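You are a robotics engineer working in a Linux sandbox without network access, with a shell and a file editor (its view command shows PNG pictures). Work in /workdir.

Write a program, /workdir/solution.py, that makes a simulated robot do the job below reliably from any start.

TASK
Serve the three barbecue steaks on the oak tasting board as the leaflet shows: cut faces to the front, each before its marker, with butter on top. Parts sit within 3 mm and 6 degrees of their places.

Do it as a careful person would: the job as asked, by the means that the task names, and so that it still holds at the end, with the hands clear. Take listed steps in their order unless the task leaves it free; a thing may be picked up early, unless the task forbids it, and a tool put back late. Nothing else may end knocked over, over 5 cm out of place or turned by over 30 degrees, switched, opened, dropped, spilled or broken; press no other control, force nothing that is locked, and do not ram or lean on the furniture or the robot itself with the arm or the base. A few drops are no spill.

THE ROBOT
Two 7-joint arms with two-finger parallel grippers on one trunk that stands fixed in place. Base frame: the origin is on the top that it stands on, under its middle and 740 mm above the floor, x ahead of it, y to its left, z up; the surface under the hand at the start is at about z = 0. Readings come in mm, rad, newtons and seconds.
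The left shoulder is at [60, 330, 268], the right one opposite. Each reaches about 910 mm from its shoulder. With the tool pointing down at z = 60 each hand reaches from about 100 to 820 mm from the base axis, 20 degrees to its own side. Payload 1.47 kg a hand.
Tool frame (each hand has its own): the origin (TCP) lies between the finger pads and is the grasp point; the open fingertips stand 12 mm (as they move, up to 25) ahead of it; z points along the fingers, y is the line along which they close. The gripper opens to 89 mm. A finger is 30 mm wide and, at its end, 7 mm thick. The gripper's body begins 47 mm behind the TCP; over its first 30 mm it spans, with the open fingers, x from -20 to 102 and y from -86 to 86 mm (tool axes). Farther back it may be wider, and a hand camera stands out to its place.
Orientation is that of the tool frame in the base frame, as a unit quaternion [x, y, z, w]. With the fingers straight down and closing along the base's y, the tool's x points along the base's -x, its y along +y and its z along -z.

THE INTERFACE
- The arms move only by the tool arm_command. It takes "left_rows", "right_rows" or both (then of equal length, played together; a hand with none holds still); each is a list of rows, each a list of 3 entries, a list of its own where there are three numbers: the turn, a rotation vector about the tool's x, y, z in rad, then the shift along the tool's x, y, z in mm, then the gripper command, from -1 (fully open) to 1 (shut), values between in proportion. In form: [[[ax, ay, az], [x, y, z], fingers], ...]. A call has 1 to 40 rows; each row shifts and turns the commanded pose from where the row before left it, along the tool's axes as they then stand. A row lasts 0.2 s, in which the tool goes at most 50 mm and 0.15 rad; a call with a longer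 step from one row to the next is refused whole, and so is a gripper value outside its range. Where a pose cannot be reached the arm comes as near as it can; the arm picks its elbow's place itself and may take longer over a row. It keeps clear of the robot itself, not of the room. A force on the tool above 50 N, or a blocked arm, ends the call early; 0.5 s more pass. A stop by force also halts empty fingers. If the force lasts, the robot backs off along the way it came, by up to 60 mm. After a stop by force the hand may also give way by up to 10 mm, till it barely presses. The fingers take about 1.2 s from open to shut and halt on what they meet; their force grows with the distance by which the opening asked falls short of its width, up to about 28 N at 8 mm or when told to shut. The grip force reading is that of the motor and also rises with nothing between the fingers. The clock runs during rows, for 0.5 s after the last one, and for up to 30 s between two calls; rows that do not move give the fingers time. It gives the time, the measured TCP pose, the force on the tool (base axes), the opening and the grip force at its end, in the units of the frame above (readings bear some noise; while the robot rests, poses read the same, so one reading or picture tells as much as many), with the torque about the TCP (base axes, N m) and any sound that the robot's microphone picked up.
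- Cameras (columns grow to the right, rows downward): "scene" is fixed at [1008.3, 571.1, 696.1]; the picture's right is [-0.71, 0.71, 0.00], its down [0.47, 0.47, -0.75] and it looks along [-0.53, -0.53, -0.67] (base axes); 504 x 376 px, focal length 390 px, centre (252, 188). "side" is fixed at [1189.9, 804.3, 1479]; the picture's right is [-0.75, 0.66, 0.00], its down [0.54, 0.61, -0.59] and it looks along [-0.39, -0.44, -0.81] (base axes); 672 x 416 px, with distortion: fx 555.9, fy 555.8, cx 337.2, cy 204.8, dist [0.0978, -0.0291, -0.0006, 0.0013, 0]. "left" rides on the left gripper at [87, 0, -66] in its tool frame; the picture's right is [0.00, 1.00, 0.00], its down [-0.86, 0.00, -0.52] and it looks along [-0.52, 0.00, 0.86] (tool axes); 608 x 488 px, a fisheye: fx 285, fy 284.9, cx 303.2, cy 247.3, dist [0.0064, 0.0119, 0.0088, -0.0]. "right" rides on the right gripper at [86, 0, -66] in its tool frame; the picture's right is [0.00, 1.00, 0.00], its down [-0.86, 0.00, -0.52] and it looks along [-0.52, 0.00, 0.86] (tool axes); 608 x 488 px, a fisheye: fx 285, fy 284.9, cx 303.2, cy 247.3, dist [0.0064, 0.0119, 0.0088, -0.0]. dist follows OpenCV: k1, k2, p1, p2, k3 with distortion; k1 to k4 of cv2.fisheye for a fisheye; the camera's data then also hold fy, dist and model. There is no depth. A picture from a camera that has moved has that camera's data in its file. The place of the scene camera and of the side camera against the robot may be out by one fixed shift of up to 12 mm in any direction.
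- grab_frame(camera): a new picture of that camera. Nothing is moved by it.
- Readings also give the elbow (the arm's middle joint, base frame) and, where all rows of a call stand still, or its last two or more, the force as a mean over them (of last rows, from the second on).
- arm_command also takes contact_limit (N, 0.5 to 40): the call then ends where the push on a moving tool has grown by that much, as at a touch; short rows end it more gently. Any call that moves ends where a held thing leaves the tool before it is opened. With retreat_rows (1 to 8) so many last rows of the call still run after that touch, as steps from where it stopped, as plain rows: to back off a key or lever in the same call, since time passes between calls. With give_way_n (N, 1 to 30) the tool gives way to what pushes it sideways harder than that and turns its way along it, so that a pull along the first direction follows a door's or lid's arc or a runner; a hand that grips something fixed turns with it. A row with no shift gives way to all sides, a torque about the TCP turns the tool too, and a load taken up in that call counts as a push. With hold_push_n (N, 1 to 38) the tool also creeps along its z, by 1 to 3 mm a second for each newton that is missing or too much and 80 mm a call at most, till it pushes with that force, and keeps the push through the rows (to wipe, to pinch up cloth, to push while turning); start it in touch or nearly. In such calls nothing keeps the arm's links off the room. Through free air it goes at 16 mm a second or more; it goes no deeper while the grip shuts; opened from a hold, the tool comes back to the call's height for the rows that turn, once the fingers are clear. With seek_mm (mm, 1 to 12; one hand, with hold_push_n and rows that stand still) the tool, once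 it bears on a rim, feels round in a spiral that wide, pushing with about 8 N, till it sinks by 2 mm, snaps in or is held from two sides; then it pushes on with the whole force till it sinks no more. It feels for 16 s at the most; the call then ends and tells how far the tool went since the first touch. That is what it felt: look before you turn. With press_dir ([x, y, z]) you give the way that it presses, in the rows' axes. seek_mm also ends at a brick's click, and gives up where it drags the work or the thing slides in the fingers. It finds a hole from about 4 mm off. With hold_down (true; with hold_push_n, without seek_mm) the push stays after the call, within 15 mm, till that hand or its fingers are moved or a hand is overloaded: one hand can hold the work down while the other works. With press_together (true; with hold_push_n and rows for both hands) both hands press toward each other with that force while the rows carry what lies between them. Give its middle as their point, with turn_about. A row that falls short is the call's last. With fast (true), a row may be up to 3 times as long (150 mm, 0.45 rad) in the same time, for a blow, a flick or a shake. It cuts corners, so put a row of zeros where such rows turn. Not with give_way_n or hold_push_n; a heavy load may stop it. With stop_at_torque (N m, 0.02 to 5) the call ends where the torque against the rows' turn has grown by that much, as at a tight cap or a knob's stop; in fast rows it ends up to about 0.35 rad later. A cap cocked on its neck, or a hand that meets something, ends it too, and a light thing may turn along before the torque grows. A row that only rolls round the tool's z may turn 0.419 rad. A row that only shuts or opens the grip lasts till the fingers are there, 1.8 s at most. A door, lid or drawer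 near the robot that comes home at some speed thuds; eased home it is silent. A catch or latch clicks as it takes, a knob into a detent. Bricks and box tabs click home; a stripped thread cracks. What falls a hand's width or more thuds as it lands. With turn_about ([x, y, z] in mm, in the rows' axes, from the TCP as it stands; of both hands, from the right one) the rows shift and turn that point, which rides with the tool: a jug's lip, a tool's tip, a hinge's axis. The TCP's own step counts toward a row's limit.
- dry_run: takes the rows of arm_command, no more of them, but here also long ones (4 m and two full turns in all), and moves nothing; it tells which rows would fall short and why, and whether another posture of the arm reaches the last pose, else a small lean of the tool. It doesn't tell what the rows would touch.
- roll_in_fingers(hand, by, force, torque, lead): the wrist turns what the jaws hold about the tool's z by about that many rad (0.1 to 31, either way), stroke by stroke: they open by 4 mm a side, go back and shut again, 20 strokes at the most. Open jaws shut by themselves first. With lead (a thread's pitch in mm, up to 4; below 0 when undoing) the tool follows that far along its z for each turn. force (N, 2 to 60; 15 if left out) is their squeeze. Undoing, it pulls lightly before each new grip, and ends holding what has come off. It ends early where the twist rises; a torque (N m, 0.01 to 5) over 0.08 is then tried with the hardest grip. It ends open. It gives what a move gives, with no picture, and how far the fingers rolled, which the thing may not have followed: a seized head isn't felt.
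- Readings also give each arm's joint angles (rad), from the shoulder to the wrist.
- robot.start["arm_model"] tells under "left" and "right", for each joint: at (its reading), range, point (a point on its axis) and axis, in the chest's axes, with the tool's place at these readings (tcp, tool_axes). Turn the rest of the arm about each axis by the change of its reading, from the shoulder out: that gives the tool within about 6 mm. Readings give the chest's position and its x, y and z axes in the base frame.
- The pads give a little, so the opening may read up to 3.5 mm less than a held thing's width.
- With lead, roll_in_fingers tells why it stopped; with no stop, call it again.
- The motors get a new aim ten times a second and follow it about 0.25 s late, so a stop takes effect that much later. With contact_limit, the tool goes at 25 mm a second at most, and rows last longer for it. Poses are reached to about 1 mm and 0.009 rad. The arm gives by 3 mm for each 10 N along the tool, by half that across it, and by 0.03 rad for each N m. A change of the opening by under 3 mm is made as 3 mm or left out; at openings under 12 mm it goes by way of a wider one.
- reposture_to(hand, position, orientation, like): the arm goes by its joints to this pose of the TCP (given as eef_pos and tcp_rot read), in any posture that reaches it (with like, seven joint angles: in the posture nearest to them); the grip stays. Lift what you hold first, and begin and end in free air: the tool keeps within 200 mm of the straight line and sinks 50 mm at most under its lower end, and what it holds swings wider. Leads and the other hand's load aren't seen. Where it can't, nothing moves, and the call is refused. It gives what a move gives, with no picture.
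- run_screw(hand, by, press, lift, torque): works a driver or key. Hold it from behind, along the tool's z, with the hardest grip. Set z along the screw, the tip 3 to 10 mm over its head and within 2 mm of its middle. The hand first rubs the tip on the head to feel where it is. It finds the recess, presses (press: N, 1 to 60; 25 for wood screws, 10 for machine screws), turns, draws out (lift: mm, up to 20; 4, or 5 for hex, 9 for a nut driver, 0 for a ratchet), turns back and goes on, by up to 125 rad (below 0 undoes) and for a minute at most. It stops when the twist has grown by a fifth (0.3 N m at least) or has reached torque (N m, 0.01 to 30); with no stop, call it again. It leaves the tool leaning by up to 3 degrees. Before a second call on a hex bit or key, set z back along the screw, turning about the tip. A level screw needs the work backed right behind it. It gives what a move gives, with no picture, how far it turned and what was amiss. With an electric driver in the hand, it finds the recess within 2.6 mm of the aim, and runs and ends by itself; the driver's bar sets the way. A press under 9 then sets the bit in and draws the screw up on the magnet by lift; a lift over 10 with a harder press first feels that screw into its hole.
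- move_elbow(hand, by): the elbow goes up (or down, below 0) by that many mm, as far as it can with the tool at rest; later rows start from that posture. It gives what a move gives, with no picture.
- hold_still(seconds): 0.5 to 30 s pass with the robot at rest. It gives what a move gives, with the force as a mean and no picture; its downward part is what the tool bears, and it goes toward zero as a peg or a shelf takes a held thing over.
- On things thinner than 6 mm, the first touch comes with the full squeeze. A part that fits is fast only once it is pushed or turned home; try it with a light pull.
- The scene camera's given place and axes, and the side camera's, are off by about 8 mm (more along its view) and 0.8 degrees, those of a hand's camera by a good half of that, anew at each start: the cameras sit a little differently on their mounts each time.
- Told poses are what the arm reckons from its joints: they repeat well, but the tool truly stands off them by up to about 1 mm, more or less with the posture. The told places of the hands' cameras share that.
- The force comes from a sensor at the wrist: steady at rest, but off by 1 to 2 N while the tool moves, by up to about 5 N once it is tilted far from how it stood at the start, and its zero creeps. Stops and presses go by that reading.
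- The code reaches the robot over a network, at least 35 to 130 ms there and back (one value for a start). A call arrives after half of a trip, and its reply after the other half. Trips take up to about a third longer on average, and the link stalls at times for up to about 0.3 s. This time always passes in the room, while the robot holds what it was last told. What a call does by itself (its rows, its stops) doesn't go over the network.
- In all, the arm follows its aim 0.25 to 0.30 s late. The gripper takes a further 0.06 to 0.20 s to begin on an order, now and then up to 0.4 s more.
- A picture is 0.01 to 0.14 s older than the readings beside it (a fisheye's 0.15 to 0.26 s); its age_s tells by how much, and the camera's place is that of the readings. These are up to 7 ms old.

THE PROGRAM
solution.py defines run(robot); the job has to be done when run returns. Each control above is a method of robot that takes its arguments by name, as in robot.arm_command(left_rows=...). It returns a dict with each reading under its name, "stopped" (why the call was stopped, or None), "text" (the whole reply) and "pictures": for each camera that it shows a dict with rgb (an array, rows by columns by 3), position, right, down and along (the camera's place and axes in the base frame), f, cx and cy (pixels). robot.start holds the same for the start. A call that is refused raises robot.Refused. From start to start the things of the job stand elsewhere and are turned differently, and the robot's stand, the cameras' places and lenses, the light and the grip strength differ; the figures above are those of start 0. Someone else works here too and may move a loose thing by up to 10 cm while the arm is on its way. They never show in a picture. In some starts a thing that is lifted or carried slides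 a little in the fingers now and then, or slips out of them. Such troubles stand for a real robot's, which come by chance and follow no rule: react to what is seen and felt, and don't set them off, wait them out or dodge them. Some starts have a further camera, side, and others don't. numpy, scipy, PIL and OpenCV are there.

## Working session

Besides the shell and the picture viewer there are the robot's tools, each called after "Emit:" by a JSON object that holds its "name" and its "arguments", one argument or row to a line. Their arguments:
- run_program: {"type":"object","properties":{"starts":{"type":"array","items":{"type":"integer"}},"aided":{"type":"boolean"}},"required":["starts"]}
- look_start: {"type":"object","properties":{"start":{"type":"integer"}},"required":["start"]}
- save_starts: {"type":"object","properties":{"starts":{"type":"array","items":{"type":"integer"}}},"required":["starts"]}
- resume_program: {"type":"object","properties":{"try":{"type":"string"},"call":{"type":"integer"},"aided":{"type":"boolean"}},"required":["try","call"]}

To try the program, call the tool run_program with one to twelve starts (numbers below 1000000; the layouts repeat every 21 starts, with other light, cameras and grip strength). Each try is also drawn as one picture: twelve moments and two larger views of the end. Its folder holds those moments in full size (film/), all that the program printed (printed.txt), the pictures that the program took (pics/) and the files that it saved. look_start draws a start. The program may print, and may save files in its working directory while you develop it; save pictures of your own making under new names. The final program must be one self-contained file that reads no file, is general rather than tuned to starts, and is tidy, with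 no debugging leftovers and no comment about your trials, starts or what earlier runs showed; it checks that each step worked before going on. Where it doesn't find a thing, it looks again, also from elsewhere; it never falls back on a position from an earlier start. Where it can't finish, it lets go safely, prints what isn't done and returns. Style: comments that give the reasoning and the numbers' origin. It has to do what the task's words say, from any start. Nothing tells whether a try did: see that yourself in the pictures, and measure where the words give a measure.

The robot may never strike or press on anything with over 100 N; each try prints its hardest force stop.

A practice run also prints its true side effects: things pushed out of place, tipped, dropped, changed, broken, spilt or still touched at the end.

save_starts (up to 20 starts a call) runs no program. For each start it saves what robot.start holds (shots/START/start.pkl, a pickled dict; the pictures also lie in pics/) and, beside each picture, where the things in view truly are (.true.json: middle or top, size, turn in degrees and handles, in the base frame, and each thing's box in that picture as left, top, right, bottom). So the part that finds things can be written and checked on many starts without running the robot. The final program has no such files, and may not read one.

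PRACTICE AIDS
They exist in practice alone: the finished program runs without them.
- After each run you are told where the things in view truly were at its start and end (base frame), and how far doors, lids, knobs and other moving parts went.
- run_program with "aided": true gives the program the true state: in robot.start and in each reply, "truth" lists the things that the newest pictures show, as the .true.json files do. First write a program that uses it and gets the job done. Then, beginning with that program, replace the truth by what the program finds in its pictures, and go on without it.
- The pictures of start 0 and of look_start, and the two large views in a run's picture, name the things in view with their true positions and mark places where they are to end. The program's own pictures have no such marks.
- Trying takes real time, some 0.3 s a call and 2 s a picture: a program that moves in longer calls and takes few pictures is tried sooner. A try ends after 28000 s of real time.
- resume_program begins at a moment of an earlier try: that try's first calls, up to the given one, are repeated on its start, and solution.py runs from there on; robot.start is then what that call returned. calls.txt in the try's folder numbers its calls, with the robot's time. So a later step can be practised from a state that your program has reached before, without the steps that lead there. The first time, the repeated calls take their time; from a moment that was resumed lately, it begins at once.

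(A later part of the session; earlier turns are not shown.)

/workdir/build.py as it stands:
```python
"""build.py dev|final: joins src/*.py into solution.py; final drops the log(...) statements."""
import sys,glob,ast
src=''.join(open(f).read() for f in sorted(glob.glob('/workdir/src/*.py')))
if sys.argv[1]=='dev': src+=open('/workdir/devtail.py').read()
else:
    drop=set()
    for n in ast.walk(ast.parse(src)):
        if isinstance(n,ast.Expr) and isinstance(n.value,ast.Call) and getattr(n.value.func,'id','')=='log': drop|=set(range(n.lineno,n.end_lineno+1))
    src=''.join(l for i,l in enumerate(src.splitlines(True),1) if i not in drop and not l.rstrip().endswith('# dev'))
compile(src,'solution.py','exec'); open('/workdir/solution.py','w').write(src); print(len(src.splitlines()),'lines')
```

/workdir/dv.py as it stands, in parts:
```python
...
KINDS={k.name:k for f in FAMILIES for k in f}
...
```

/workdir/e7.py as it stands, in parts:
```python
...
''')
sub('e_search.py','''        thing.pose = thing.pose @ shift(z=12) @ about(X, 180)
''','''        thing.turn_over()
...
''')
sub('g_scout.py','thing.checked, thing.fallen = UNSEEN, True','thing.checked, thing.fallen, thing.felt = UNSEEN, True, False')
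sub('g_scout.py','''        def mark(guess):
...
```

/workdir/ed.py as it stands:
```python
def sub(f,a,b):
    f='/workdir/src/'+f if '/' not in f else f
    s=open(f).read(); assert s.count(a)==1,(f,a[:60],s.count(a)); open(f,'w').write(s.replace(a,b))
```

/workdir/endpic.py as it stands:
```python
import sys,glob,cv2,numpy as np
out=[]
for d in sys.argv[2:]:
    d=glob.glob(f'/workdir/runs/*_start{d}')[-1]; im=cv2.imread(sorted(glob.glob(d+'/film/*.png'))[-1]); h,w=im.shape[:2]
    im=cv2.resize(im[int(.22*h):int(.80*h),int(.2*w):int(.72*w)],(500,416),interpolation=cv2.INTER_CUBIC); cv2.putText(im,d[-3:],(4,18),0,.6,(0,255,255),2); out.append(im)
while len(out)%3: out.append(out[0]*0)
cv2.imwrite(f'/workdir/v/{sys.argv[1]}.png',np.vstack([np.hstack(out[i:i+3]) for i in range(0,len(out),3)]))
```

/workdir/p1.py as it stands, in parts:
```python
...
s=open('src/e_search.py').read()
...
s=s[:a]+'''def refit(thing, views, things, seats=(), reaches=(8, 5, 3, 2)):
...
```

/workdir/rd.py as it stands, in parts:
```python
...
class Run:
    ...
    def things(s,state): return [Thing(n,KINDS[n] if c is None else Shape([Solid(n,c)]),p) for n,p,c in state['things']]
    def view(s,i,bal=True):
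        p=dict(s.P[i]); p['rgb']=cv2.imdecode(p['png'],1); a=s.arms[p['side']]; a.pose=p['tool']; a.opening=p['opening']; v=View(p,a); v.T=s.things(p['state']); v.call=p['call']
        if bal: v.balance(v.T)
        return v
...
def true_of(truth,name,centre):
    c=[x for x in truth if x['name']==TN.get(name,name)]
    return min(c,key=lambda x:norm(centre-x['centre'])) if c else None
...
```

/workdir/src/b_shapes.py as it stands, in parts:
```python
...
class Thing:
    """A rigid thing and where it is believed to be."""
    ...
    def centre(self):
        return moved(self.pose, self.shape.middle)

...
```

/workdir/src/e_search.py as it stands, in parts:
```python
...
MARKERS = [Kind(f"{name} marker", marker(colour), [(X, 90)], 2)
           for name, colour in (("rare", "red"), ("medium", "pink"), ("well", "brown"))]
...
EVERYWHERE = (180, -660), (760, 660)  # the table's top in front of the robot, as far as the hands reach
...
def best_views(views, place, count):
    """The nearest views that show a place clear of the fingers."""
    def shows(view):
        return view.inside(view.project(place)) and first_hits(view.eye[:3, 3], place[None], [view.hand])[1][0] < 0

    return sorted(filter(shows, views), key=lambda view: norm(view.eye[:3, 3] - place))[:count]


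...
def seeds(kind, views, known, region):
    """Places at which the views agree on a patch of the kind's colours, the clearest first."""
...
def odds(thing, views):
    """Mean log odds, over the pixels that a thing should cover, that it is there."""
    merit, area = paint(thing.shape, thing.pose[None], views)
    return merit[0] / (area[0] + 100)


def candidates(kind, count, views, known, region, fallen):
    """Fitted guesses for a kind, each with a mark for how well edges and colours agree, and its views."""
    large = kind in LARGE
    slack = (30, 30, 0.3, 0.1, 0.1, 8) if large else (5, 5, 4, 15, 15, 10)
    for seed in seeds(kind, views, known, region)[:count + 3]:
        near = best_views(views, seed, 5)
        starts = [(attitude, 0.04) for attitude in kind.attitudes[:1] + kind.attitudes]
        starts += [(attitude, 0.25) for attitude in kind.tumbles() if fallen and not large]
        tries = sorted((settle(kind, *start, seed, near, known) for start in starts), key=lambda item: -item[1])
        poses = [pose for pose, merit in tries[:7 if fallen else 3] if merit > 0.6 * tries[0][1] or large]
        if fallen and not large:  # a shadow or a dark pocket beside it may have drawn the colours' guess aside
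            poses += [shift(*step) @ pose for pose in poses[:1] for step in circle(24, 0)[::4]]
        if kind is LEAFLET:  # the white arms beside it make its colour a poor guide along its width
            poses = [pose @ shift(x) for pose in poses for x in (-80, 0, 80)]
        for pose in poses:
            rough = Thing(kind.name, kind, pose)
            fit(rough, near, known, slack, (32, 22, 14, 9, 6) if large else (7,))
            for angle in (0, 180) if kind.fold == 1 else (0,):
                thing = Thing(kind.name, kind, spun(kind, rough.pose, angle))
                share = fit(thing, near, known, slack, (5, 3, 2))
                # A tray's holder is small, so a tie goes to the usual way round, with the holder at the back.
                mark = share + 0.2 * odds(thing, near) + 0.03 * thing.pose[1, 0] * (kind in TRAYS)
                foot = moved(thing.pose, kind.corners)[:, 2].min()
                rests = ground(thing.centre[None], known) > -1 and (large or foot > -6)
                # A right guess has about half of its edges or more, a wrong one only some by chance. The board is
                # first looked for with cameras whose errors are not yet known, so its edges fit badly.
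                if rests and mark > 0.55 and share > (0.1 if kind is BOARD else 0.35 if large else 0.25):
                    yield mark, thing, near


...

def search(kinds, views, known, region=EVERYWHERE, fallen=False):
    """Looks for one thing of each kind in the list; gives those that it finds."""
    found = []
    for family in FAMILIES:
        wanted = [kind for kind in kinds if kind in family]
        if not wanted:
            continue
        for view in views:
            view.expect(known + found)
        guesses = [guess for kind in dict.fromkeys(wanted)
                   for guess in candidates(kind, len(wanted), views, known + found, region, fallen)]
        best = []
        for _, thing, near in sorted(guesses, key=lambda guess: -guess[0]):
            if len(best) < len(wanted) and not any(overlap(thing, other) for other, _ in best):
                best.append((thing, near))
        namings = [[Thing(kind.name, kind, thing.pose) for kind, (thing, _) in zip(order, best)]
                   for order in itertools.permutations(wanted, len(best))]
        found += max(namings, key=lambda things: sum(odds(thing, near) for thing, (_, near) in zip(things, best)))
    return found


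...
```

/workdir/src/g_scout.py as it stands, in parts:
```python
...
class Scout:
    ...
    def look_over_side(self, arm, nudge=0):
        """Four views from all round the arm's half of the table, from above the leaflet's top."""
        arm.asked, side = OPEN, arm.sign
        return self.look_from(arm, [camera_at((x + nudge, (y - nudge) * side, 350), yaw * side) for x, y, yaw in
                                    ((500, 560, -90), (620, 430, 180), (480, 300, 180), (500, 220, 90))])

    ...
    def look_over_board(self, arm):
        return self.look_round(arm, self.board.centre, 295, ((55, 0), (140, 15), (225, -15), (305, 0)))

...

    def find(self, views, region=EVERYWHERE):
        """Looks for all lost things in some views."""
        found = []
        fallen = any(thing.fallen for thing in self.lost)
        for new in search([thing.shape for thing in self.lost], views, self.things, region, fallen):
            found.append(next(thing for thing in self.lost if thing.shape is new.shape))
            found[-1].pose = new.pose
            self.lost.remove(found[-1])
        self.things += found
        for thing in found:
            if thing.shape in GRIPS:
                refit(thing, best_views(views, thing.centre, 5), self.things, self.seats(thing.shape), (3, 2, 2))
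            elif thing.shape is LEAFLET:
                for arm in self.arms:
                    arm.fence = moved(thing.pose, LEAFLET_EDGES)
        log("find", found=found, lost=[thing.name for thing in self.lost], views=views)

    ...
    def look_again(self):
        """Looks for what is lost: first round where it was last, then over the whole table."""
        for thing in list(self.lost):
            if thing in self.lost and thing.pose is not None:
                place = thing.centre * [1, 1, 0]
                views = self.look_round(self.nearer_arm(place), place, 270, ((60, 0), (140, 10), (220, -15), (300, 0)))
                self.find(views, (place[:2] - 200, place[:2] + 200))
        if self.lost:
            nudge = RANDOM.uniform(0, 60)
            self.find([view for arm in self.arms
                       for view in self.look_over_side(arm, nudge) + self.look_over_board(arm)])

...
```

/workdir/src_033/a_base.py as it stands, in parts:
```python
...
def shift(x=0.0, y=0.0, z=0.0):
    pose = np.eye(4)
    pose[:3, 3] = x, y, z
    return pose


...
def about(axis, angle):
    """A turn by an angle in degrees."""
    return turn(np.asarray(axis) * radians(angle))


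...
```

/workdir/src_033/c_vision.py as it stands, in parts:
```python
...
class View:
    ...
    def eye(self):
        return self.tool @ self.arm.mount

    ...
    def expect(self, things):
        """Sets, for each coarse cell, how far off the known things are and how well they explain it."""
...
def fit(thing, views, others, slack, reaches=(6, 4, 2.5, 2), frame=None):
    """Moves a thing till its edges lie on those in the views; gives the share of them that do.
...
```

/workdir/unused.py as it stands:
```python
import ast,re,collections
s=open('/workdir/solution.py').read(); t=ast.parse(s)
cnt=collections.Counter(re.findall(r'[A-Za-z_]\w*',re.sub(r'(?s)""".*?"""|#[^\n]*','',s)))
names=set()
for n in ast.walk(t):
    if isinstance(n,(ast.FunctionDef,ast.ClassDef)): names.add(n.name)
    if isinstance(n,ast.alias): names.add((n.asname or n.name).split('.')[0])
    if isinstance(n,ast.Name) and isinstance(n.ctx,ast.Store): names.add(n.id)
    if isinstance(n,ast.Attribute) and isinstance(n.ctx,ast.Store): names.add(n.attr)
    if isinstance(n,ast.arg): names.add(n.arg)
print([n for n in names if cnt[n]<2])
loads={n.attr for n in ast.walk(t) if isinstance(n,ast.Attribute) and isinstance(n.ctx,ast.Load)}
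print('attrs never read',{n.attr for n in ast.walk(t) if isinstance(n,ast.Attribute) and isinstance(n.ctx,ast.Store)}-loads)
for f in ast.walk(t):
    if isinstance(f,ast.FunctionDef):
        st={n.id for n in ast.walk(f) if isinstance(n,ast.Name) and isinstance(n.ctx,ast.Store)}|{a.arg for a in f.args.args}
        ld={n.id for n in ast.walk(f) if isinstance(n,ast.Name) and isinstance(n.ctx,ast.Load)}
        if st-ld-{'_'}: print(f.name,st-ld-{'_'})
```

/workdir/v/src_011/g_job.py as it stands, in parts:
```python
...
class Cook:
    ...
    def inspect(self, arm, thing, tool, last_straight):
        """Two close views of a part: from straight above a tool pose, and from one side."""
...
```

View /workdir/v/s035.png

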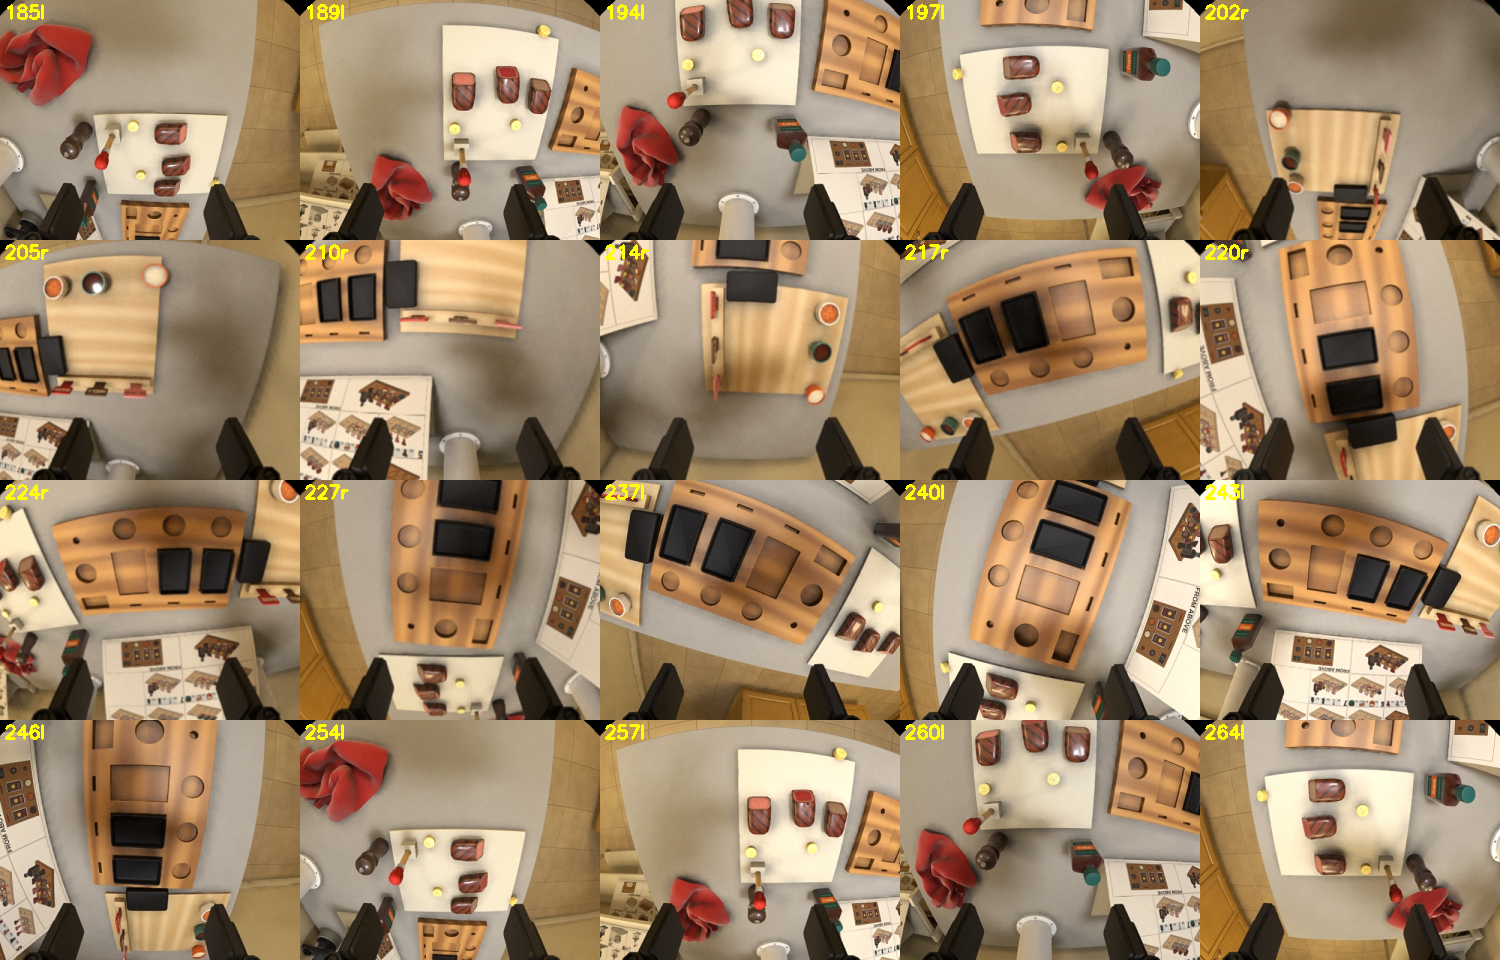

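```bash
cd /workdir && export OMP_NUM_THREADS=1 OPENBLAS_NUM_THREADS=1 && cat dv.py && cat > t72.py <<'E'
from rd import *
R=Run('035_start347')
E=[e for e in R.E if e['tag']=='find']
for e in E[:3]:
    T=R.things(e['state']); V=[R.view(i) for i in e['views']]
    for v in V: v.expect(T)
    k=MARKERS[2]
    S=seeds(k,V,T,EVERYWHERE)
    print(len(S),[s.round().tolist() for s in S[:12]])
    pose=shift(432.3,-318.7,11)@about(Z,87.6)
    near=best_views(V,pose[:3,3]+[0,0,25],5)
    t=Thing(k.name,k,pose); sh=fit(t,near,T,(5,5,4,15,15,10),(7,5,3,2)); print('true fit',sh,odds(t,near),t.pose[:3,3],[ (round(odds(t,[v]),2)) for v in near])
    for m,t,n in candidates(k,1,V,T,EVERYWHERE,False): print('  ',round(m,2),t.pose[:3,3])
E
python t72.py
```

```text
# dev loader: executes the source parts into this namespace
import os,glob,pickle,json,time,sys
for _f in sorted(glob.glob('/workdir/src/*.py')): exec(compile(open(_f).read(),_f,'exec'))
from devlib import save,grid,up,shots,cal0,tcp,ortho
np.set_printoptions(precision=2,suppress=True,linewidth=200)
class FakeArm:
    def __init__(s,side): s.side=side; s.mount=MOUNT; s.load=None
def load(s):
    D=pickle.load(open(glob.glob(f'/workdir/runs/0[01][089]_start{s}/survey.pkl')[0],'rb'))
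    A={h:FakeArm(h) for h in('left','right')}; V=[]
    for p in D['shots']:
        a=A[p['side']]; a.pose=p['tool']; a.opening=p['opening']; v=View(p,a); v.i=p['i']; V.append(v)
    return V,A,D
def old(run):
    m=pickle.load(open('/workdir/v/mount0.pkl','rb')); A={h:FakeArm(h) for h in m}; V=[]
    for p in shots(run):
        h=p['cam']; a=A[h]; a.mount=m[h][1]; a.pose=m[h][0]@tcp(p); a.opening=p['state'][h+'_opening']; v=View(p,a); v.tag=p['tag']
        v.tools={k:m[k][0]@tcp(p,k) for k in m}; v.openings={k:p['state'][k+'_opening'] for k in m}; V.append(v)
    return V
def draw(v,things,k=2,crop=None,size=None,color=(0,255,0),gain=1,im=None):
    if im is None: im=up(np.clip(255*(v.rgb/255.)**(1/gain),0,255).astype(np.uint8),k)
    for t in things:
        e=moved(inv(t.pose),v.eye[:3,3])
        E=[s.outline(e) for s in t.shape.solids]+[np.stack([r,np.roll(r,1,0)],1) for r in t.shape.rims]
        for a,b in np.vstack(E):
            n=int(norm(a-b)/6)+2; P=moved(t.pose,np.linspace(a,b,n))
            if (moved(inv(v.eye),P)[:,2]<0).any(): continue
            cv2.polylines(im,[np.int32((v.project(P)+.5)*k*8-4)],False,color,1,cv2.LINE_AA,3)
    if crop is not None:
        uv=v.project(moved(crop.pose,crop.shape.corners)); c=(uv.min(0)+uv.max(0))/2; r=(uv.max(0)-uv.min(0)).max()/2+12
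        im=cv2.getRectSubPix(im,(int(2*r*k),int(2*r*k)),tuple((c+.5)*k))
        if size: im=cv2.resize(im,(size,size),interpolation=cv2.INTER_AREA if im.shape[0]>size else cv2.INTER_CUBIC)
    return im
def tpose(t,h):
    return shift(*t['centre'])@about(Z,t['yaw'])@shift(z=-h/2)
MK={'cast iron dish':(dish,18),'rare steak':(lambda:steak('rare'),29),'medium steak':(lambda:steak('medium'),29),'well done steak':(lambda:steak('well'),29),'herb butter round':(butter,13),
'rare marker':(lambda:marker('red'),64),'medium marker':(lambda:marker('pink'),64),'well done marker':(lambda:marker('brown'),64),'barbecue sauce dip':(lambda:dip('green','barbecue'),32),'chili flakes dip':(lambda:dip('white','chili'),32),'horseradish dip':(lambda:dip('orange','cream'),32)}
def loadcal(s):
    V,A,D=load(s); m=pickle.load(open('/workdir/v/mounts.pkl','rb'))[s]
    for h in A: A[h].mount=m[h]
    return V,A,D,Thing('board',Shape(board(),RIMS),m['leftB'])
KINDS={k.name:k for f in FAMILIES for k in f}
def loadfound(s):
    V,A,D,B=loadcal(s); B.shape=BOARD; f=pickle.load(open(f'/workdir/v/found{s}.pkl','rb'))
    T=[Thing(n,Shape([Solid(n,c)]),np.eye(4)) for n,c in f['slabs']]+[B]+[Thing(n,KINDS[n],p) for n,p in f['things']]
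    for v in V: v.balance(T)
    return V,A,D,T
13 [[512.0, -88.0, 28.0], [464.0, -84.0, 28.0], [524.0, 120.0, 28.0], [504.0, -164.0, 28.0], [524.0, -16.0, 28.0], [472.0, -12.0, 28.0], [448.0, -156.0, 28.0], [432.0, -332.0, 63.0], [584.0, -52.0, 28.0], [532.0, 52.0, 28.0], [592.0, 28.0, 28.0], [440.0, 136.0, 28.0]]
true fit 0.5887421579959695 0.809373045081082 [ 431.87 -318.37   11.32] [np.float64(0.96), np.float64(0.39), np.float64(1.32), np.float64(0.31), np.float64(-0.18)]
9 [[512.0, -88.0, 28.0], [464.0, -84.0, 28.0], [528.0, 120.0, 28.0], [500.0, -164.0, 28.0], [520.0, -16.0, 28.0], [432.0, -320.0, 31.0], [472.0, -12.0, 28.0], [448.0, -156.0, 28.0], [584.0, -52.0, 28.0]]
true fit 0.5884401195303577 0.6888437304377097 [ 432.18 -317.98   12.14] [np.float64(0.67), np.float64(0.45), np.float64(1.0), np.float64(0.11), np.float64(0.23)]
10 [[520.0, -8.0, 28.0], [512.0, -88.0, 28.0], [472.0, -4.0, 28.0], [460.0, -84.0, 28.0], [528.0, 116.0, 28.0], [432.0, -320.0, 31.0], [484.0, 64.0, 28.0], [504.0, -160.0, 28.0], [436.0, -136.0, 28.0], [536.0, 60.0, 28.0]]
true fit 0.548595534230805 0.9890886265565313 [ 432.36 -318.25   11.88] [np.float64(0.94), np.float64(0.92), np.float64(0.57), np.float64(0.13), np.float64(1.23)]
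```

```bash
cd /workdir && export OMP_NUM_THREADS=1 OPENBLAS_NUM_THREADS=1 && nproc && python - <<'E'
from ed import sub
import inspect; print(inspect.getsource(sub))
E
for d in runs/*; do if [ -f $d/log.txt ]; then n=$(grep -c " find " $d/log.txt); if [ $n -gt 1 ]; then echo -n "$(basename $d):$n "; fi; fi; done
```

```text
1
def sub(f,a,b):
    f='/workdir/src/'+f if '/' not in f else f
    s=open(f).read(); assert s.count(a)==1,(f,a[:60],s.count(a)); open(f,'w').write(s.replace(a,b))

015_start0:7 015_start2:64 016_start4:2 016_start7:2 017_start12:4 017_start17:2 017_start2:3 017_start6:3 018_start0:13 018_start3:28 020_start9:4 021_start220:5 021_start221:8 022_start223:5 022_start224:5 023_start226:8 023_start229:7 024_start31:4 024_start38:4 025_start55:2 025_start56:6 025_start58:3 025_start60:4 026_start42:5 026_start45:5 026_start47:5 026_start49:7 027_start33:3 027_start35:3 030_start320:3 031_start312:2 031_start320:13 034_start347:3 035_start347:4 
```

```bash
cd /workdir && export OMP_NUM_THREADS=1 OPENBLAS_NUM_THREADS=1 && python - <<'E'
from ed import sub
sub('e_search.py','''    for seed in seeds(kind, views, known, region)[:count + 3]:''','''    for seed in seeds(kind, views, known, region)[:count]:''')
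sub('e_search.py','''def search(kinds, views, known, region=EVERYWHERE, fallen=False):
    """Looks for one thing of each kind in the list; gives those that it finds."""''','''def search(kinds, views, known, region=EVERYWHERE, fallen=False, spare=3):
    """Looks for one thing of each kind in the list, trying so many seeds to spare; gives those that it finds."""''')
sub('e_search.py','''candidates(kind, len(wanted), views, known + found, region, fallen)]''','''candidates(kind, len(wanted) + spare, views, known + found, region, fallen)]''')
sub('g_scout.py','''    def find(self, views, region=EVERYWHERE):''','''    def find(self, views, region=EVERYWHERE, spare=3):''')
sub('g_scout.py','''self.things, region, fallen):
            found.append''','''self.things, region, fallen, spare):
            found.append''')
sub('g_scout.py','''        """Looks for what is lost: first round where it was last, then over the whole table."""
''','''        """Looks for what is lost: first round where it was last, then over the whole table."""
        spare = 12  # each part on the board casts shadows that have the colour of the brown parts
''')
sub('g_scout.py','''(place[:2] - 200, place[:2] + 200))''','''(place[:2] - 200, place[:2] + 200), spare)''')
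sub('g_scout.py','''            self.find([view for arm in self.arms
                       for view in self.look_over_side(arm, nudge) + self.look_over_board(arm)])''','''            views = [view for arm in self.arms for view in self.look_over_side(arm, nudge) + self.look_over_board(arm)]
            self.find(views, EVERYWHERE, spare)''')
E
cat > t73.py <<'E'
from rd import *
for run in sys.argv[1:]:
    R=Run(run)
    E=[e for e in R.E if e['tag']=='find']
    for e in E[1:6]:
        names=[n for n,p in e['found']]+e['lost']
        if len(names)>2: continue
        T=R.things(e['state'])
        T=[t for t in T if not any(t.name==n and norm(t.pose-p)<1e-6 for n,p in e['found'])]
        V=[R.view(i) for i in e['views']]
        reg=EVERYWHERE
        if len(V)<=4:
            c=np.mean([v.eye[:2,3] for v in V],0); reg=(c-200,c+200)
        t0=time.process_time()
        F=search([KINDS[n] for n in names],V,T,reg,not run.startswith('035'),12)
        def show(t):
            x=true_of(e['truth'],t.name,t.centre) if e['truth'] else None
            return f"{t.name}{t.centre.round()} err {norm(t.centre-x['centre']):.0f}" if x else f"{t.name}{t.centre.round()}"
        print(run,e['call'],len(V),'was',[show(Thing(n,KINDS[n],p)) for n,p in e['found']],e['lost'],'now',[show(t) for t in F],f'{time.process_time()-t0:.0f}s',flush=True)
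E
timeout 570 python t73.py 035_start347 026_start42 026_start45 026_start47 026_start49 027_start33 027_start35 030_start320 031_start312
```

```text
035_start347 124 16 was [] ['well marker'] now ['well marker[ 433. -318.   44.] err 1'] 3s
035_start347 425 16 was [] ['well marker'] now ['well marker[ 433. -318.   44.] err 1'] 3s
035_start347 507 16 was ['well marker[505.  -6.  21.] err 321'] [] now ['well marker[ 433. -319.   44.] err 1'] 3s
026_start42 102 4 was ['barbecue dip[ 601. -337.   25.] err 1'] [] now ['barbecue dip[ 601. -337.   24.] err 1'] 6s
026_start42 254 4 was ['bottle[363. 164.  64.]'] [] now ['bottle[364. 164.  67.]'] 3s
026_start42 350 4 was ['mill[324. 321.  20.]'] [] now ['mill[324. 321.  21.]'] 3s
026_start42 477 4 was ['brush[404. 338.  18.]'] [] now ['brush[404. 338.  17.]'] 4s
026_start45 112 4 was ['barbecue dip[ 638. -182.   23.] err 2'] [] now ['barbecue dip[ 638. -182.   23.] err 2'] 3s
026_start45 267 4 was ['bottle[445. 205.  73.]'] [] now ['bottle[445. 205.  76.]'] 2s
026_start45 357 4 was ['mill[720. 226.  22.]'] [] now ['mill[717. 227.  27.]'] 2s
026_start45 469 4 was ['brush[420. 297.  18.]'] [] now ['brush[419. 297.  18.]'] 5s
026_start47 111 4 was ['barbecue dip[ 670. -385.   30.] err 1'] [] now ['barbecue dip[ 670. -385.   29.] err 2'] 3s
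026_start47 268 4 was ['bottle[381.  53.  64.]'] [] now ['bottle[381.  53.  67.]'] 2s
026_start47 358 4 was ['mill[472. 190.  64.]'] [] now ['mill[472. 190.  65.]'] 2s
026_start47 445 4 was ['brush[355. 142.   7.]'] [] now ['brush[355. 142.   8.]'] 6s
026_start49 128 16 was ['white tray[555. 309.  17.]', 'brush[450. 389.  72.]'] [] now ['white tray[555. 309.  17.]', 'brush[450. 389.  73.]'] 9s
026_start49 163 4 was ['barbecue dip[ 597. -339.   25.] err 1'] [] now ['barbecue dip[ 597. -339.   26.] err 1'] 5s
026_start49 193 4 was ['barbecue dip[ 624. -385.   24.] err 1'] [] now ['barbecue dip[ 625. -385.   25.] err 0'] 4s
026_start49 337 4 was ['bottle[452. 225.  73.]'] [] now ['bottle[452. 225.  76.]'] 2s
026_start49 424 4 was ['mill[453. 308.  64.]'] [] now ['mill[453. 308.  64.]'] 2s
027_start33 560 4 was ['horseradish dip[ 601. -473.   16.] err 0'] [] now ['horseradish dip[ 601. -473.   16.] err 1'] 4s
027_start33 678 4 was ['mill[354. 406.  55.]'] [] now ['mill[354. 406.  55.]'] 2s
027_start35 162 4 was ['dish[ 471. -130.   29.] err 1'] [] now ['dish[ 471. -130.   30.] err 1'] 2s
027_start35 726 4 was ['mill[532. 350.  28.]'] [] now ['mill[533. 349.  29.]'] 3s
030_start320 197 4 was ['rare steak[552. 211.  23.] err 1'] [] now ['rare steak[552. 210.  22.] err 2'] 9s
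030_start320 463 4 was ['rare steak[495. 185.  23.] err 1'] [] now ['rare steak[495. 185.  23.] err 1'] 9s
031_start312 247 4 was ['medium steak[542. 360.  23.] err 1'] [] now ['medium steak[542. 360.  24.] err 1'] 14s
```

```bash
cd /workdir && export OMP_NUM_THREADS=1 OPENBLAS_NUM_THREADS=1 && rm -f drop.json && python build.py final && awk 'length>120' solution.py; python unused.py; grep -n "log(\|pickle\|open(" solution.py; cp -r src src_036; cp solution.py v/solution_036.txt
```

```text
2110 lines
['run']
attrs never read {'found', 'weight'}
139:    return np.log((np.asarray(rgb, np.float32) + 6) / 156) @ np.float32([[1 / 3, 1, 0], [1 / 3, -1, -1], [1 / 3, 0, 1]])
159:    return np.log(np.float32(table) + 0.1 * table[0] + 1e-6, dtype=np.float32)
```

Emit:
{"name": "run_program", "arguments": {
  "starts": [350,351,352,353]
}}

```text
start 350: the program ran to its end; ended at 1472 s after 865 calls; force stops 0; side effects: none; picture: runs/036_start350/film.png
truly, at the start (base frame, mm): oak tasting board middle [513.0, 40.0, 11.0], turned 88.0 degrees; cast iron dish middle [462.0, -350.0, 18.0], turned 90.0 degrees; rare steak middle [486.0, 381.0, 24.0], turned 95.0 degrees; herb butter round middle [560.0, 254.0, 16.0], turned 99.0 degrees; rare marker middle [365.0, -190.0, 43.0], turned 90.0 degrees; barbecue sauce dip middle [575.0, -297.0, 25.0], turned 35.0 degrees; cast iron dish middle [462.0, -270.0, 18.0], turned 90.0 degrees; medium steak middle [500.0, 450.0, 24.0], turned 90.0 degrees; herb butter round middle [582.0, 352.0, 16.0], turned 36.0 degrees; medium marker middle [365.0, -350.0, 43.0], turned 90.0 degrees; chili flakes dip middle [575.0, -190.0, 25.0], turned 90.0 degrees; cast iron dish middle [462.0, -190.0, 18.0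], turned 90.0 degrees; well done steak middle [496.0, 263.0, 24.0], turned -95.0 degrees; herb butter round middle [573.0, 423.0, 16.0], turned -123.0 degrees; well done marker middle [365.0, -270.0, 43.0], turned 90.0 degrees; horseradish dip middle [488.0, -429.0, 16.0], turned -173.0 degrees
truly, at the end (base frame, mm): oak tasting board middle [513.0, 40.0, 11.0], turned 88.0 degrees; cast iron dish middle [498.0, -82.0, 24.0], turned 88.0 degrees; rare steak middle [497.0, -82.0, 34.0], turned 88.0 degrees; herb butter round middle [492.0, -82.0, 55.0], turned 74.0 degrees; rare marker middle [424.0, -79.0, 38.0], turned 88.0 degrees; barbecue sauce dip middle [583.0, -85.0, 30.0], turned 45.0 degrees; cast iron dish middle [499.0, -2.0, 24.0], turned 88.0 degrees; medium steak middle [500.0, -2.0, 34.0], turned 88.0 degrees; herb butter round middle [497.0, 78.0, 55.0], turned -13.0 degrees; medium marker middle [426.0, 0.0, 38.0], turned -92.0 degrees; chili flakes dip middle [585.0, -4.0, 30.0], turned 94.0 degrees; cast iron dish middle [501.0, 78.0, 24.0], turned 88.0 degrees; well done steak middle [501.0, 79.0, 34.0], turned 88.0 degrees; herb butter round middle [495.0, -2.0, 55.0], turned -173.0 degrees; well done marker middle [427.0, 80.0, 38.0], turned 88.0 degrees; horseradish dip middle [589.0, 75.0, 30.0], turned -125.0 degrees
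the rare steak is not where it was
there is no way to move the rare steak
All parts are in their places.

start 351: the program ran to its end; ended at 1464 s after 912 calls; force stops 0; side effects: none; picture: runs/036_start351/film.png
truly, at the start (base frame, mm): oak tasting board middle [536.0, -8.0, 11.0], turned 93.0 degrees; cast iron dish middle [512.0, -400.0, 18.0], turned 90.0 degrees; rare steak middle [537.0, 334.0, 24.0], turned 96.0 degrees; herb butter round middle [654.0, 209.0, 12.0], turned 9.0 degrees; rare marker middle [415.0, -240.0, 43.0], turned 90.0 degrees; barbecue sauce dip middle [639.0, -304.0, 25.0], turned 178.0 degrees; cast iron dish middle [512.0, -320.0, 18.0], turned 90.0 degrees; medium steak middle [529.0, 413.0, 24.0], turned 96.0 degrees; herb butter round middle [652.0, 368.0, 16.0], turned 116.0 degrees; medium marker middle [415.0, -400.0, 43.0], turned 90.0 degrees; chili flakes dip middle [598.0, -388.0, 25.0], turned -88.0 degrees; cast iron dish middle [512.0, -240.0, 18.0], turned 90.0 degrees; well done steak middle [532.0, 235.0, 24.0], turned 111.0 degrees; herb butter round middle [642.0, 277.0, 16.0], turned -128.0 degrees; well done marker middle [415.0, -320.0, 43.0], turned 90.0 degrees; horseradish dip middle [587.0, -472.0, 16.0], turned -90.0 degrees
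truly, at the end (base frame, mm): oak tasting board middle [536.0, -8.0, 11.0], turned 93.0 degrees; cast iron dish middle [526.0, -51.0, 24.0], turned 93.0 degrees; rare steak middle [530.0, -130.0, 34.0], turned 93.0 degrees; herb butter round middle [518.0, 29.0, 55.0], turned -86.0 degrees; rare marker middle [456.0, -134.0, 38.0], turned 93.0 degrees; barbecue sauce dip middle [616.0, -126.0, 30.0], turned -151.0 degrees; cast iron dish middle [530.0, -130.0, 24.0], turned 93.0 degrees; medium steak middle [527.0, -51.0, 34.0], turned 93.0 degrees; herb butter round middle [520.0, -52.0, 55.0], turned 69.0 degrees; medium marker middle [452.0, -55.0, 38.0], turned -87.0 degrees; chili flakes dip middle [612.0, -46.0, 30.0], turned -59.0 degrees; cast iron dish middle [521.0, 29.0, 24.0], turned 93.0 degrees; well done steak middle [522.0, 29.0, 34.0], turned 93.0 degrees; herb butter round middle [525.0, -132.0, 55.0], turned -156.0 degrees; well done marker middle [448.0, 25.0, 38.0], turned 93.0 degrees; horseradish dip middle [608.0, 33.0, 30.0], turned -54.0 degrees
the rare steak is not where it was
the bottle slipped out of the fingers
All parts are in their places.

start 352: the program ran to its end; ended at 1441 s after 886 calls; force stops 0; side effects: none; picture: runs/036_start352/film.png
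truly, at the start (base frame, mm): oak tasting board middle [475.0, -57.0, 11.0], turned 87.0 degrees; cast iron dish middle [522.0, -487.0, 18.0], turned 10.0 degrees; rare steak middle [562.0, 260.0, 24.0], turned 88.0 degrees; herb butter round middle [653.0, 403.0, 7.0], turned -152.0 degrees; rare marker middle [415.0, -290.0, 43.0], turned 90.0 degrees; barbecue sauce dip middle [630.0, -385.0, 25.0], turned 140.0 degrees; cast iron dish middle [512.0, -370.0, 18.0], turned 90.0 degrees; medium steak middle [565.0, 340.0, 24.0], turned 88.0 degrees; herb butter round middle [353.0, 316.0, 7.0], turned -48.0 degrees; medium marker middle [415.0, -450.0, 43.0], turned 90.0 degrees; chili flakes dip middle [627.0, -303.0, 25.0], turned -58.0 degrees; cast iron dish middle [512.0, -290.0, 18.0], turned 90.0 degrees; well done steak middle [531.0, 166.0, 24.0], turned -57.0 degrees; herb butter round middle [689.0, 301.0, 16.0], turned 150.0 degrees; well done marker middle [415.0, -370.0, 43.0], turned 90.0 degrees; horseradish dip middle [688.0, -505.0, 20.0], turned 66.0 degrees
truly, at the end (base frame, mm): oak tasting board middle [467.0, -69.0, 11.0], turned 82.0 degrees; cast iron dish middle [461.0, -30.0, 24.0], turned 81.0 degrees; rare steak middle [439.0, -189.0, 34.0], turned 82.0 degrees; herb butter round middle [457.0, -30.0, 55.0], turned 102.0 degrees; rare marker middle [365.0, -178.0, 38.0], turned 82.0 degrees; barbecue sauce dip middle [523.0, -201.0, 30.0], turned 159.0 degrees; cast iron dish middle [450.0, -109.0, 24.0], turned 82.0 degrees; medium steak middle [450.0, -110.0, 34.0], turned 82.0 degrees; herb butter round middle [433.0, -189.0, 55.0], turned -43.0 degrees; medium marker middle [375.0, -99.0, 38.0], turned -98.0 degrees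; chili flakes dip middle [534.0, -122.0, 30.0], turned -34.0 degrees; cast iron dish middle [438.0, -188.0, 24.0], turned 82.0 degrees; well done steak middle [461.0, -31.0, 34.0], turned 82.0 degrees; herb butter round middle [445.0, -109.0, 55.0], turned 101.0 degrees; well done marker middle [389.0, -20.0, 38.0], turned -98.0 degrees; horseradish dip middle [546.0, -42.0, 30.0], turned 93.0 degrees
the dish slipped out of the fingers
the well marker slipped out of the fingers
All parts are in their places.

start 353: the program ran to its end; ended at 1425 s after 858 calls; force stops 0; side effects: none; picture: runs/036_start353/film.png
truly, at the start (base frame, mm): oak tasting board middle [531.0, -9.0, 11.0], turned 88.0 degrees; cast iron dish middle [512.0, -400.0, 18.0], turned 90.0 degrees; rare steak middle [550.0, 320.0, 24.0], turned 90.0 degrees; herb butter round middle [692.0, 194.0, 7.0], turned -87.0 degrees; rare marker middle [415.0, -240.0, 43.0], turned 90.0 degrees; barbecue sauce dip middle [625.0, -320.0, 25.0], turned 90.0 degrees; cast iron dish middle [512.0, -320.0, 18.0], turned 90.0 degrees; medium steak middle [524.0, 408.0, 24.0], turned 99.0 degrees; herb butter round middle [590.0, 383.0, 16.0], turned 96.0 degrees; medium marker middle [415.0, -400.0, 43.0], turned 90.0 degrees; chili flakes dip middle [616.0, -258.0, 25.0], turned 83.0 degrees; cast iron dish middle [485.0, -239.0, 18.0], turned 79.0 degrees; well done steak middle [550.0, 240.0, 24.0], turned 90.0 degrees; herb butter round middle [632.0, 313.0, 16.0], turned -116.0 degrees; well done marker middle [415.0, -320.0, 43.0], turned 90.0 degrees; horseradish dip middle [617.0, -469.0, 16.0], turned 50.0 degrees
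truly, at the end (base frame, mm): oak tasting board middle [529.0, -9.0, 11.0], turned 87.0 degrees; cast iron dish middle [518.0, 29.0, 24.0], turned 87.0 degrees; rare steak middle [512.0, -131.0, 34.0], turned 87.0 degrees; herb butter round middle [514.0, 29.0, 55.0], turned -77.0 degrees; rare marker middle [437.0, -127.0, 38.0], turned 87.0 degrees; barbecue sauce dip middle [597.0, -134.0, 30.0], turned 154.0 degrees; cast iron dish middle [515.0, -51.0, 24.0], turned 88.0 degrees; medium steak middle [516.0, -51.0, 34.0], turned 87.0 degrees; herb butter round middle [507.0, -131.0, 55.0], turned 52.0 degrees; medium marker middle [441.0, -47.0, 38.0], turned -93.0 degrees; chili flakes dip middle [601.0, -56.0, 30.0], turned 99.0 degrees; cast iron dish middle [512.0, -131.0, 24.0], turned 87.0 degrees; well done steak middle [519.0, 29.0, 34.0], turned 87.0 degrees; herb butter round middle [511.0, -50.0, 55.0], turned -149.0 degrees; well done marker middle [445.0, 33.0, 38.0], turned 87.0 degrees; horseradish dip middle [604.0, 25.0, 30.0], turned 105.0 degrees
the butter is not where it was
All parts are in their places.
```

```bash
cd /workdir && export OMP_NUM_THREADS=1 OPENBLAS_NUM_THREADS=1 && cat ends.py && tail -2 ends.txt && ls runs/036_start350 && cat runs/036_start350/printed.txt
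```

```text
"""errors of the told true end positions; the board's rounded pose is refined, within its rounding, on the pocketed parts"""
import numpy as np,sys,itertools
K=['dish','steak','butter','marker','dip']; Yl=dict(dish=12,steak=12,butter=17,marker=86,dip=-74); Zl=dict(dish=24,steak=34,butter=55,marker=38,dip=30); C=[-122,-42,38]; ALL={k:[] for k in K}
for l in open('/workdir/ends.txt'):
    w=l.split()
    if sys.argv[1:] and not int(sys.argv[1])<=int(w[0]): continue
    b=np.array(eval(w[1]),float); P=np.array([eval(x) for x in w[3:]],float)
    def errs(b):
        a=np.radians(b[3]); L=(P[:,:2]-b[:2])@np.array([[np.cos(a),-np.sin(a)],[np.sin(a),np.cos(a)]]); E=[]; used=set()
        for i,p in enumerate(L):
            k=K[i%5]; c=min(range(3),key=lambda j:abs(C[j]-p[0])) if k in('dish','butter') else i//5; used.add((k,c))
            f={'dish':180,'marker':180,'steak':360}.get(k); E.append([p[0]-C[c],p[1]-Yl[k],P[i,2]-Zl[k],abs((P[i,3]-b[3]+f/2)%f-f/2) if f else 0])
        assert len(used)==15; return np.array(E)
    g=np.linspace(-.5,.5,7); best=min((b+[x,y,0,t] for x in g for y in g for t in g),key=lambda b:(errs(b)[[0,4,5,9,10,14],:2]**2).sum()); E=errs(best); E0=errs(b)
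    for i,e in enumerate(E): ALL[K[i%5]].append(e[:2])
    print(w[0],' '.join(f"{k} {np.linalg.norm(E[j::5,:3],axis=1).max():.1f}/{E[j::5,3].max():.0f}" for j,k in enumerate(K)),f'| unrefined worst {np.linalg.norm(E0[:,:3],axis=1).max():.1f}')
for k in K: print(k,'mean',np.mean(ALL[k],0).round(2),'sd',np.std(ALL[k],0).round(2))
348 540,-6,11,88 | 530,33,24,-92 524,-127,34,88 518,-127,55,0 448,-125,38,88 609,-130,30,0 524,-127,24,88 527,-48,34,88 522,-48,55,0 453,-44,38,-93 613,-51,30,0 527,-47,24,88 530,33,34,88 526,32,55,0 455,35,38,88 616,30,30,0
349 535,-3,11,94 | 526,-46,24,93 530,-125,34,94 526,-126,55,0 457,-130,38,94 617,-120,30,0 531,-125,24,94 526,-46,34,93 520,-46,55,0 452,-51,38,-86 611,-40,30,0 520,34,24,94 520,34,34,94 516,33,55,0 447,30,38,94 606,39,30,0
calls.txt
film
film.png
pics
printed.txt
solution.py
the rare steak is not where it was
there is no way to move the rare steak
All parts are in their places.
```

```bash
cd /workdir && export OMP_NUM_THREADS=1 OPENBLAS_NUM_THREADS=1 && cat >> ends.txt <<'E'
350 513,40,11,88 | 498,-82,24,88 497,-82,34,88 492,-82,55,0 424,-79,38,88 583,-85,30,0 499,-2,24,88 500,-2,34,88 497,78,55,0 426,0,38,-92 585,-4,30,0 501,78,24,88 501,79,34,88 495,-2,55,0 427,80,38,88 589,75,30,0
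351 536,-8,11,93 | 526,-51,24,93 530,-130,34,93 518,29,55,0 456,-134,38,93 616,-126,30,0 530,-130,24,93 527,-51,34,93 520,-52,55,0 452,-55,38,-87 612,-46,30,0 521,29,24,93 522,29,34,93 525,-132,55,0 448,25,38,93 608,33,30,0
352 467,-69,11,82 | 461,-30,24,81 439,-189,34,82 457,-30,55,0 365,-178,38,82 523,-201,30,0 450,-109,24,82 450,-110,34,82 433,-189,55,0 375,-99,38,-98 534,-122,30,0 438,-188,24,82 461,-31,34,82 445,-109,55,0 389,-20,38,-98 546,-42,30,0
353 529,-9,11,87 | 518,29,24,87 512,-131,34,87 514,29,55,0 437,-127,38,87 597,-134,30,0 515,-51,24,88 516,-51,34,87 507,-131,55,0 441,-47,38,-93 601,-56,30,0 512,-131,24,87 519,29,34,87 511,-50,55,0 445,33,38,87 604,25,30,0
E
python ends.py 350; python tall.py 350 351 352 353; python endpic.py e350 350 351 352 353
```

```text
350 dish 0.9/0 steak 1.4/0 butter 0.5/0 marker 1.3/0 dip 1.3/0 | unrefined worst 1.7
351 dish 0.7/0 steak 1.1/0 butter 1.3/0 marker 0.5/0 dip 0.8/0 | unrefined worst 1.7
352 dish 0.6/1 steak 1.4/0 butter 1.4/0 marker 1.4/0 dip 0.6/0 | unrefined worst 2.0
353 dish 0.7/0 steak 1.2/0 butter 1.4/0 marker 1.0/0 dip 1.3/0 | unrefined worst 1.7
dish mean [ 0.09 -0.02] sd [0.23 0.5 ]
steak mean [-0.07 -0.47] sd [0.55 0.58]
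butter mean [-0.35 -0.45] sd [0.57 0.6 ]
marker mean [ 0.11 -0.13] sd [0.56 0.66]
dip mean [-0.13 -0.07] sd [0.54 0.45]
350 4 views: bottle 0.7 mm 0.5 deg (0.40) | mill 1.0 mm 0.8 deg (0.42) | brush 1.3 mm 0.3 deg (0.48)
351 4 views: bottle 1.5 mm 3.1 deg (0.54) | mill 0.5 mm 1.1 deg (0.56) | brush 0.3 mm 0.4 deg (0.55)
352 4 views: bottle 0.5 mm 0.9 deg (0.57) | mill 0.2 mm 0.8 deg (0.53) | brush 0.4 mm 0.2 deg (0.61)
353 4 views: bottle 0.9 mm 2.2 deg (0.56) | mill 0.5 mm 0.6 deg (0.53) | brush 0.3 mm 0.3 deg (0.57)
```

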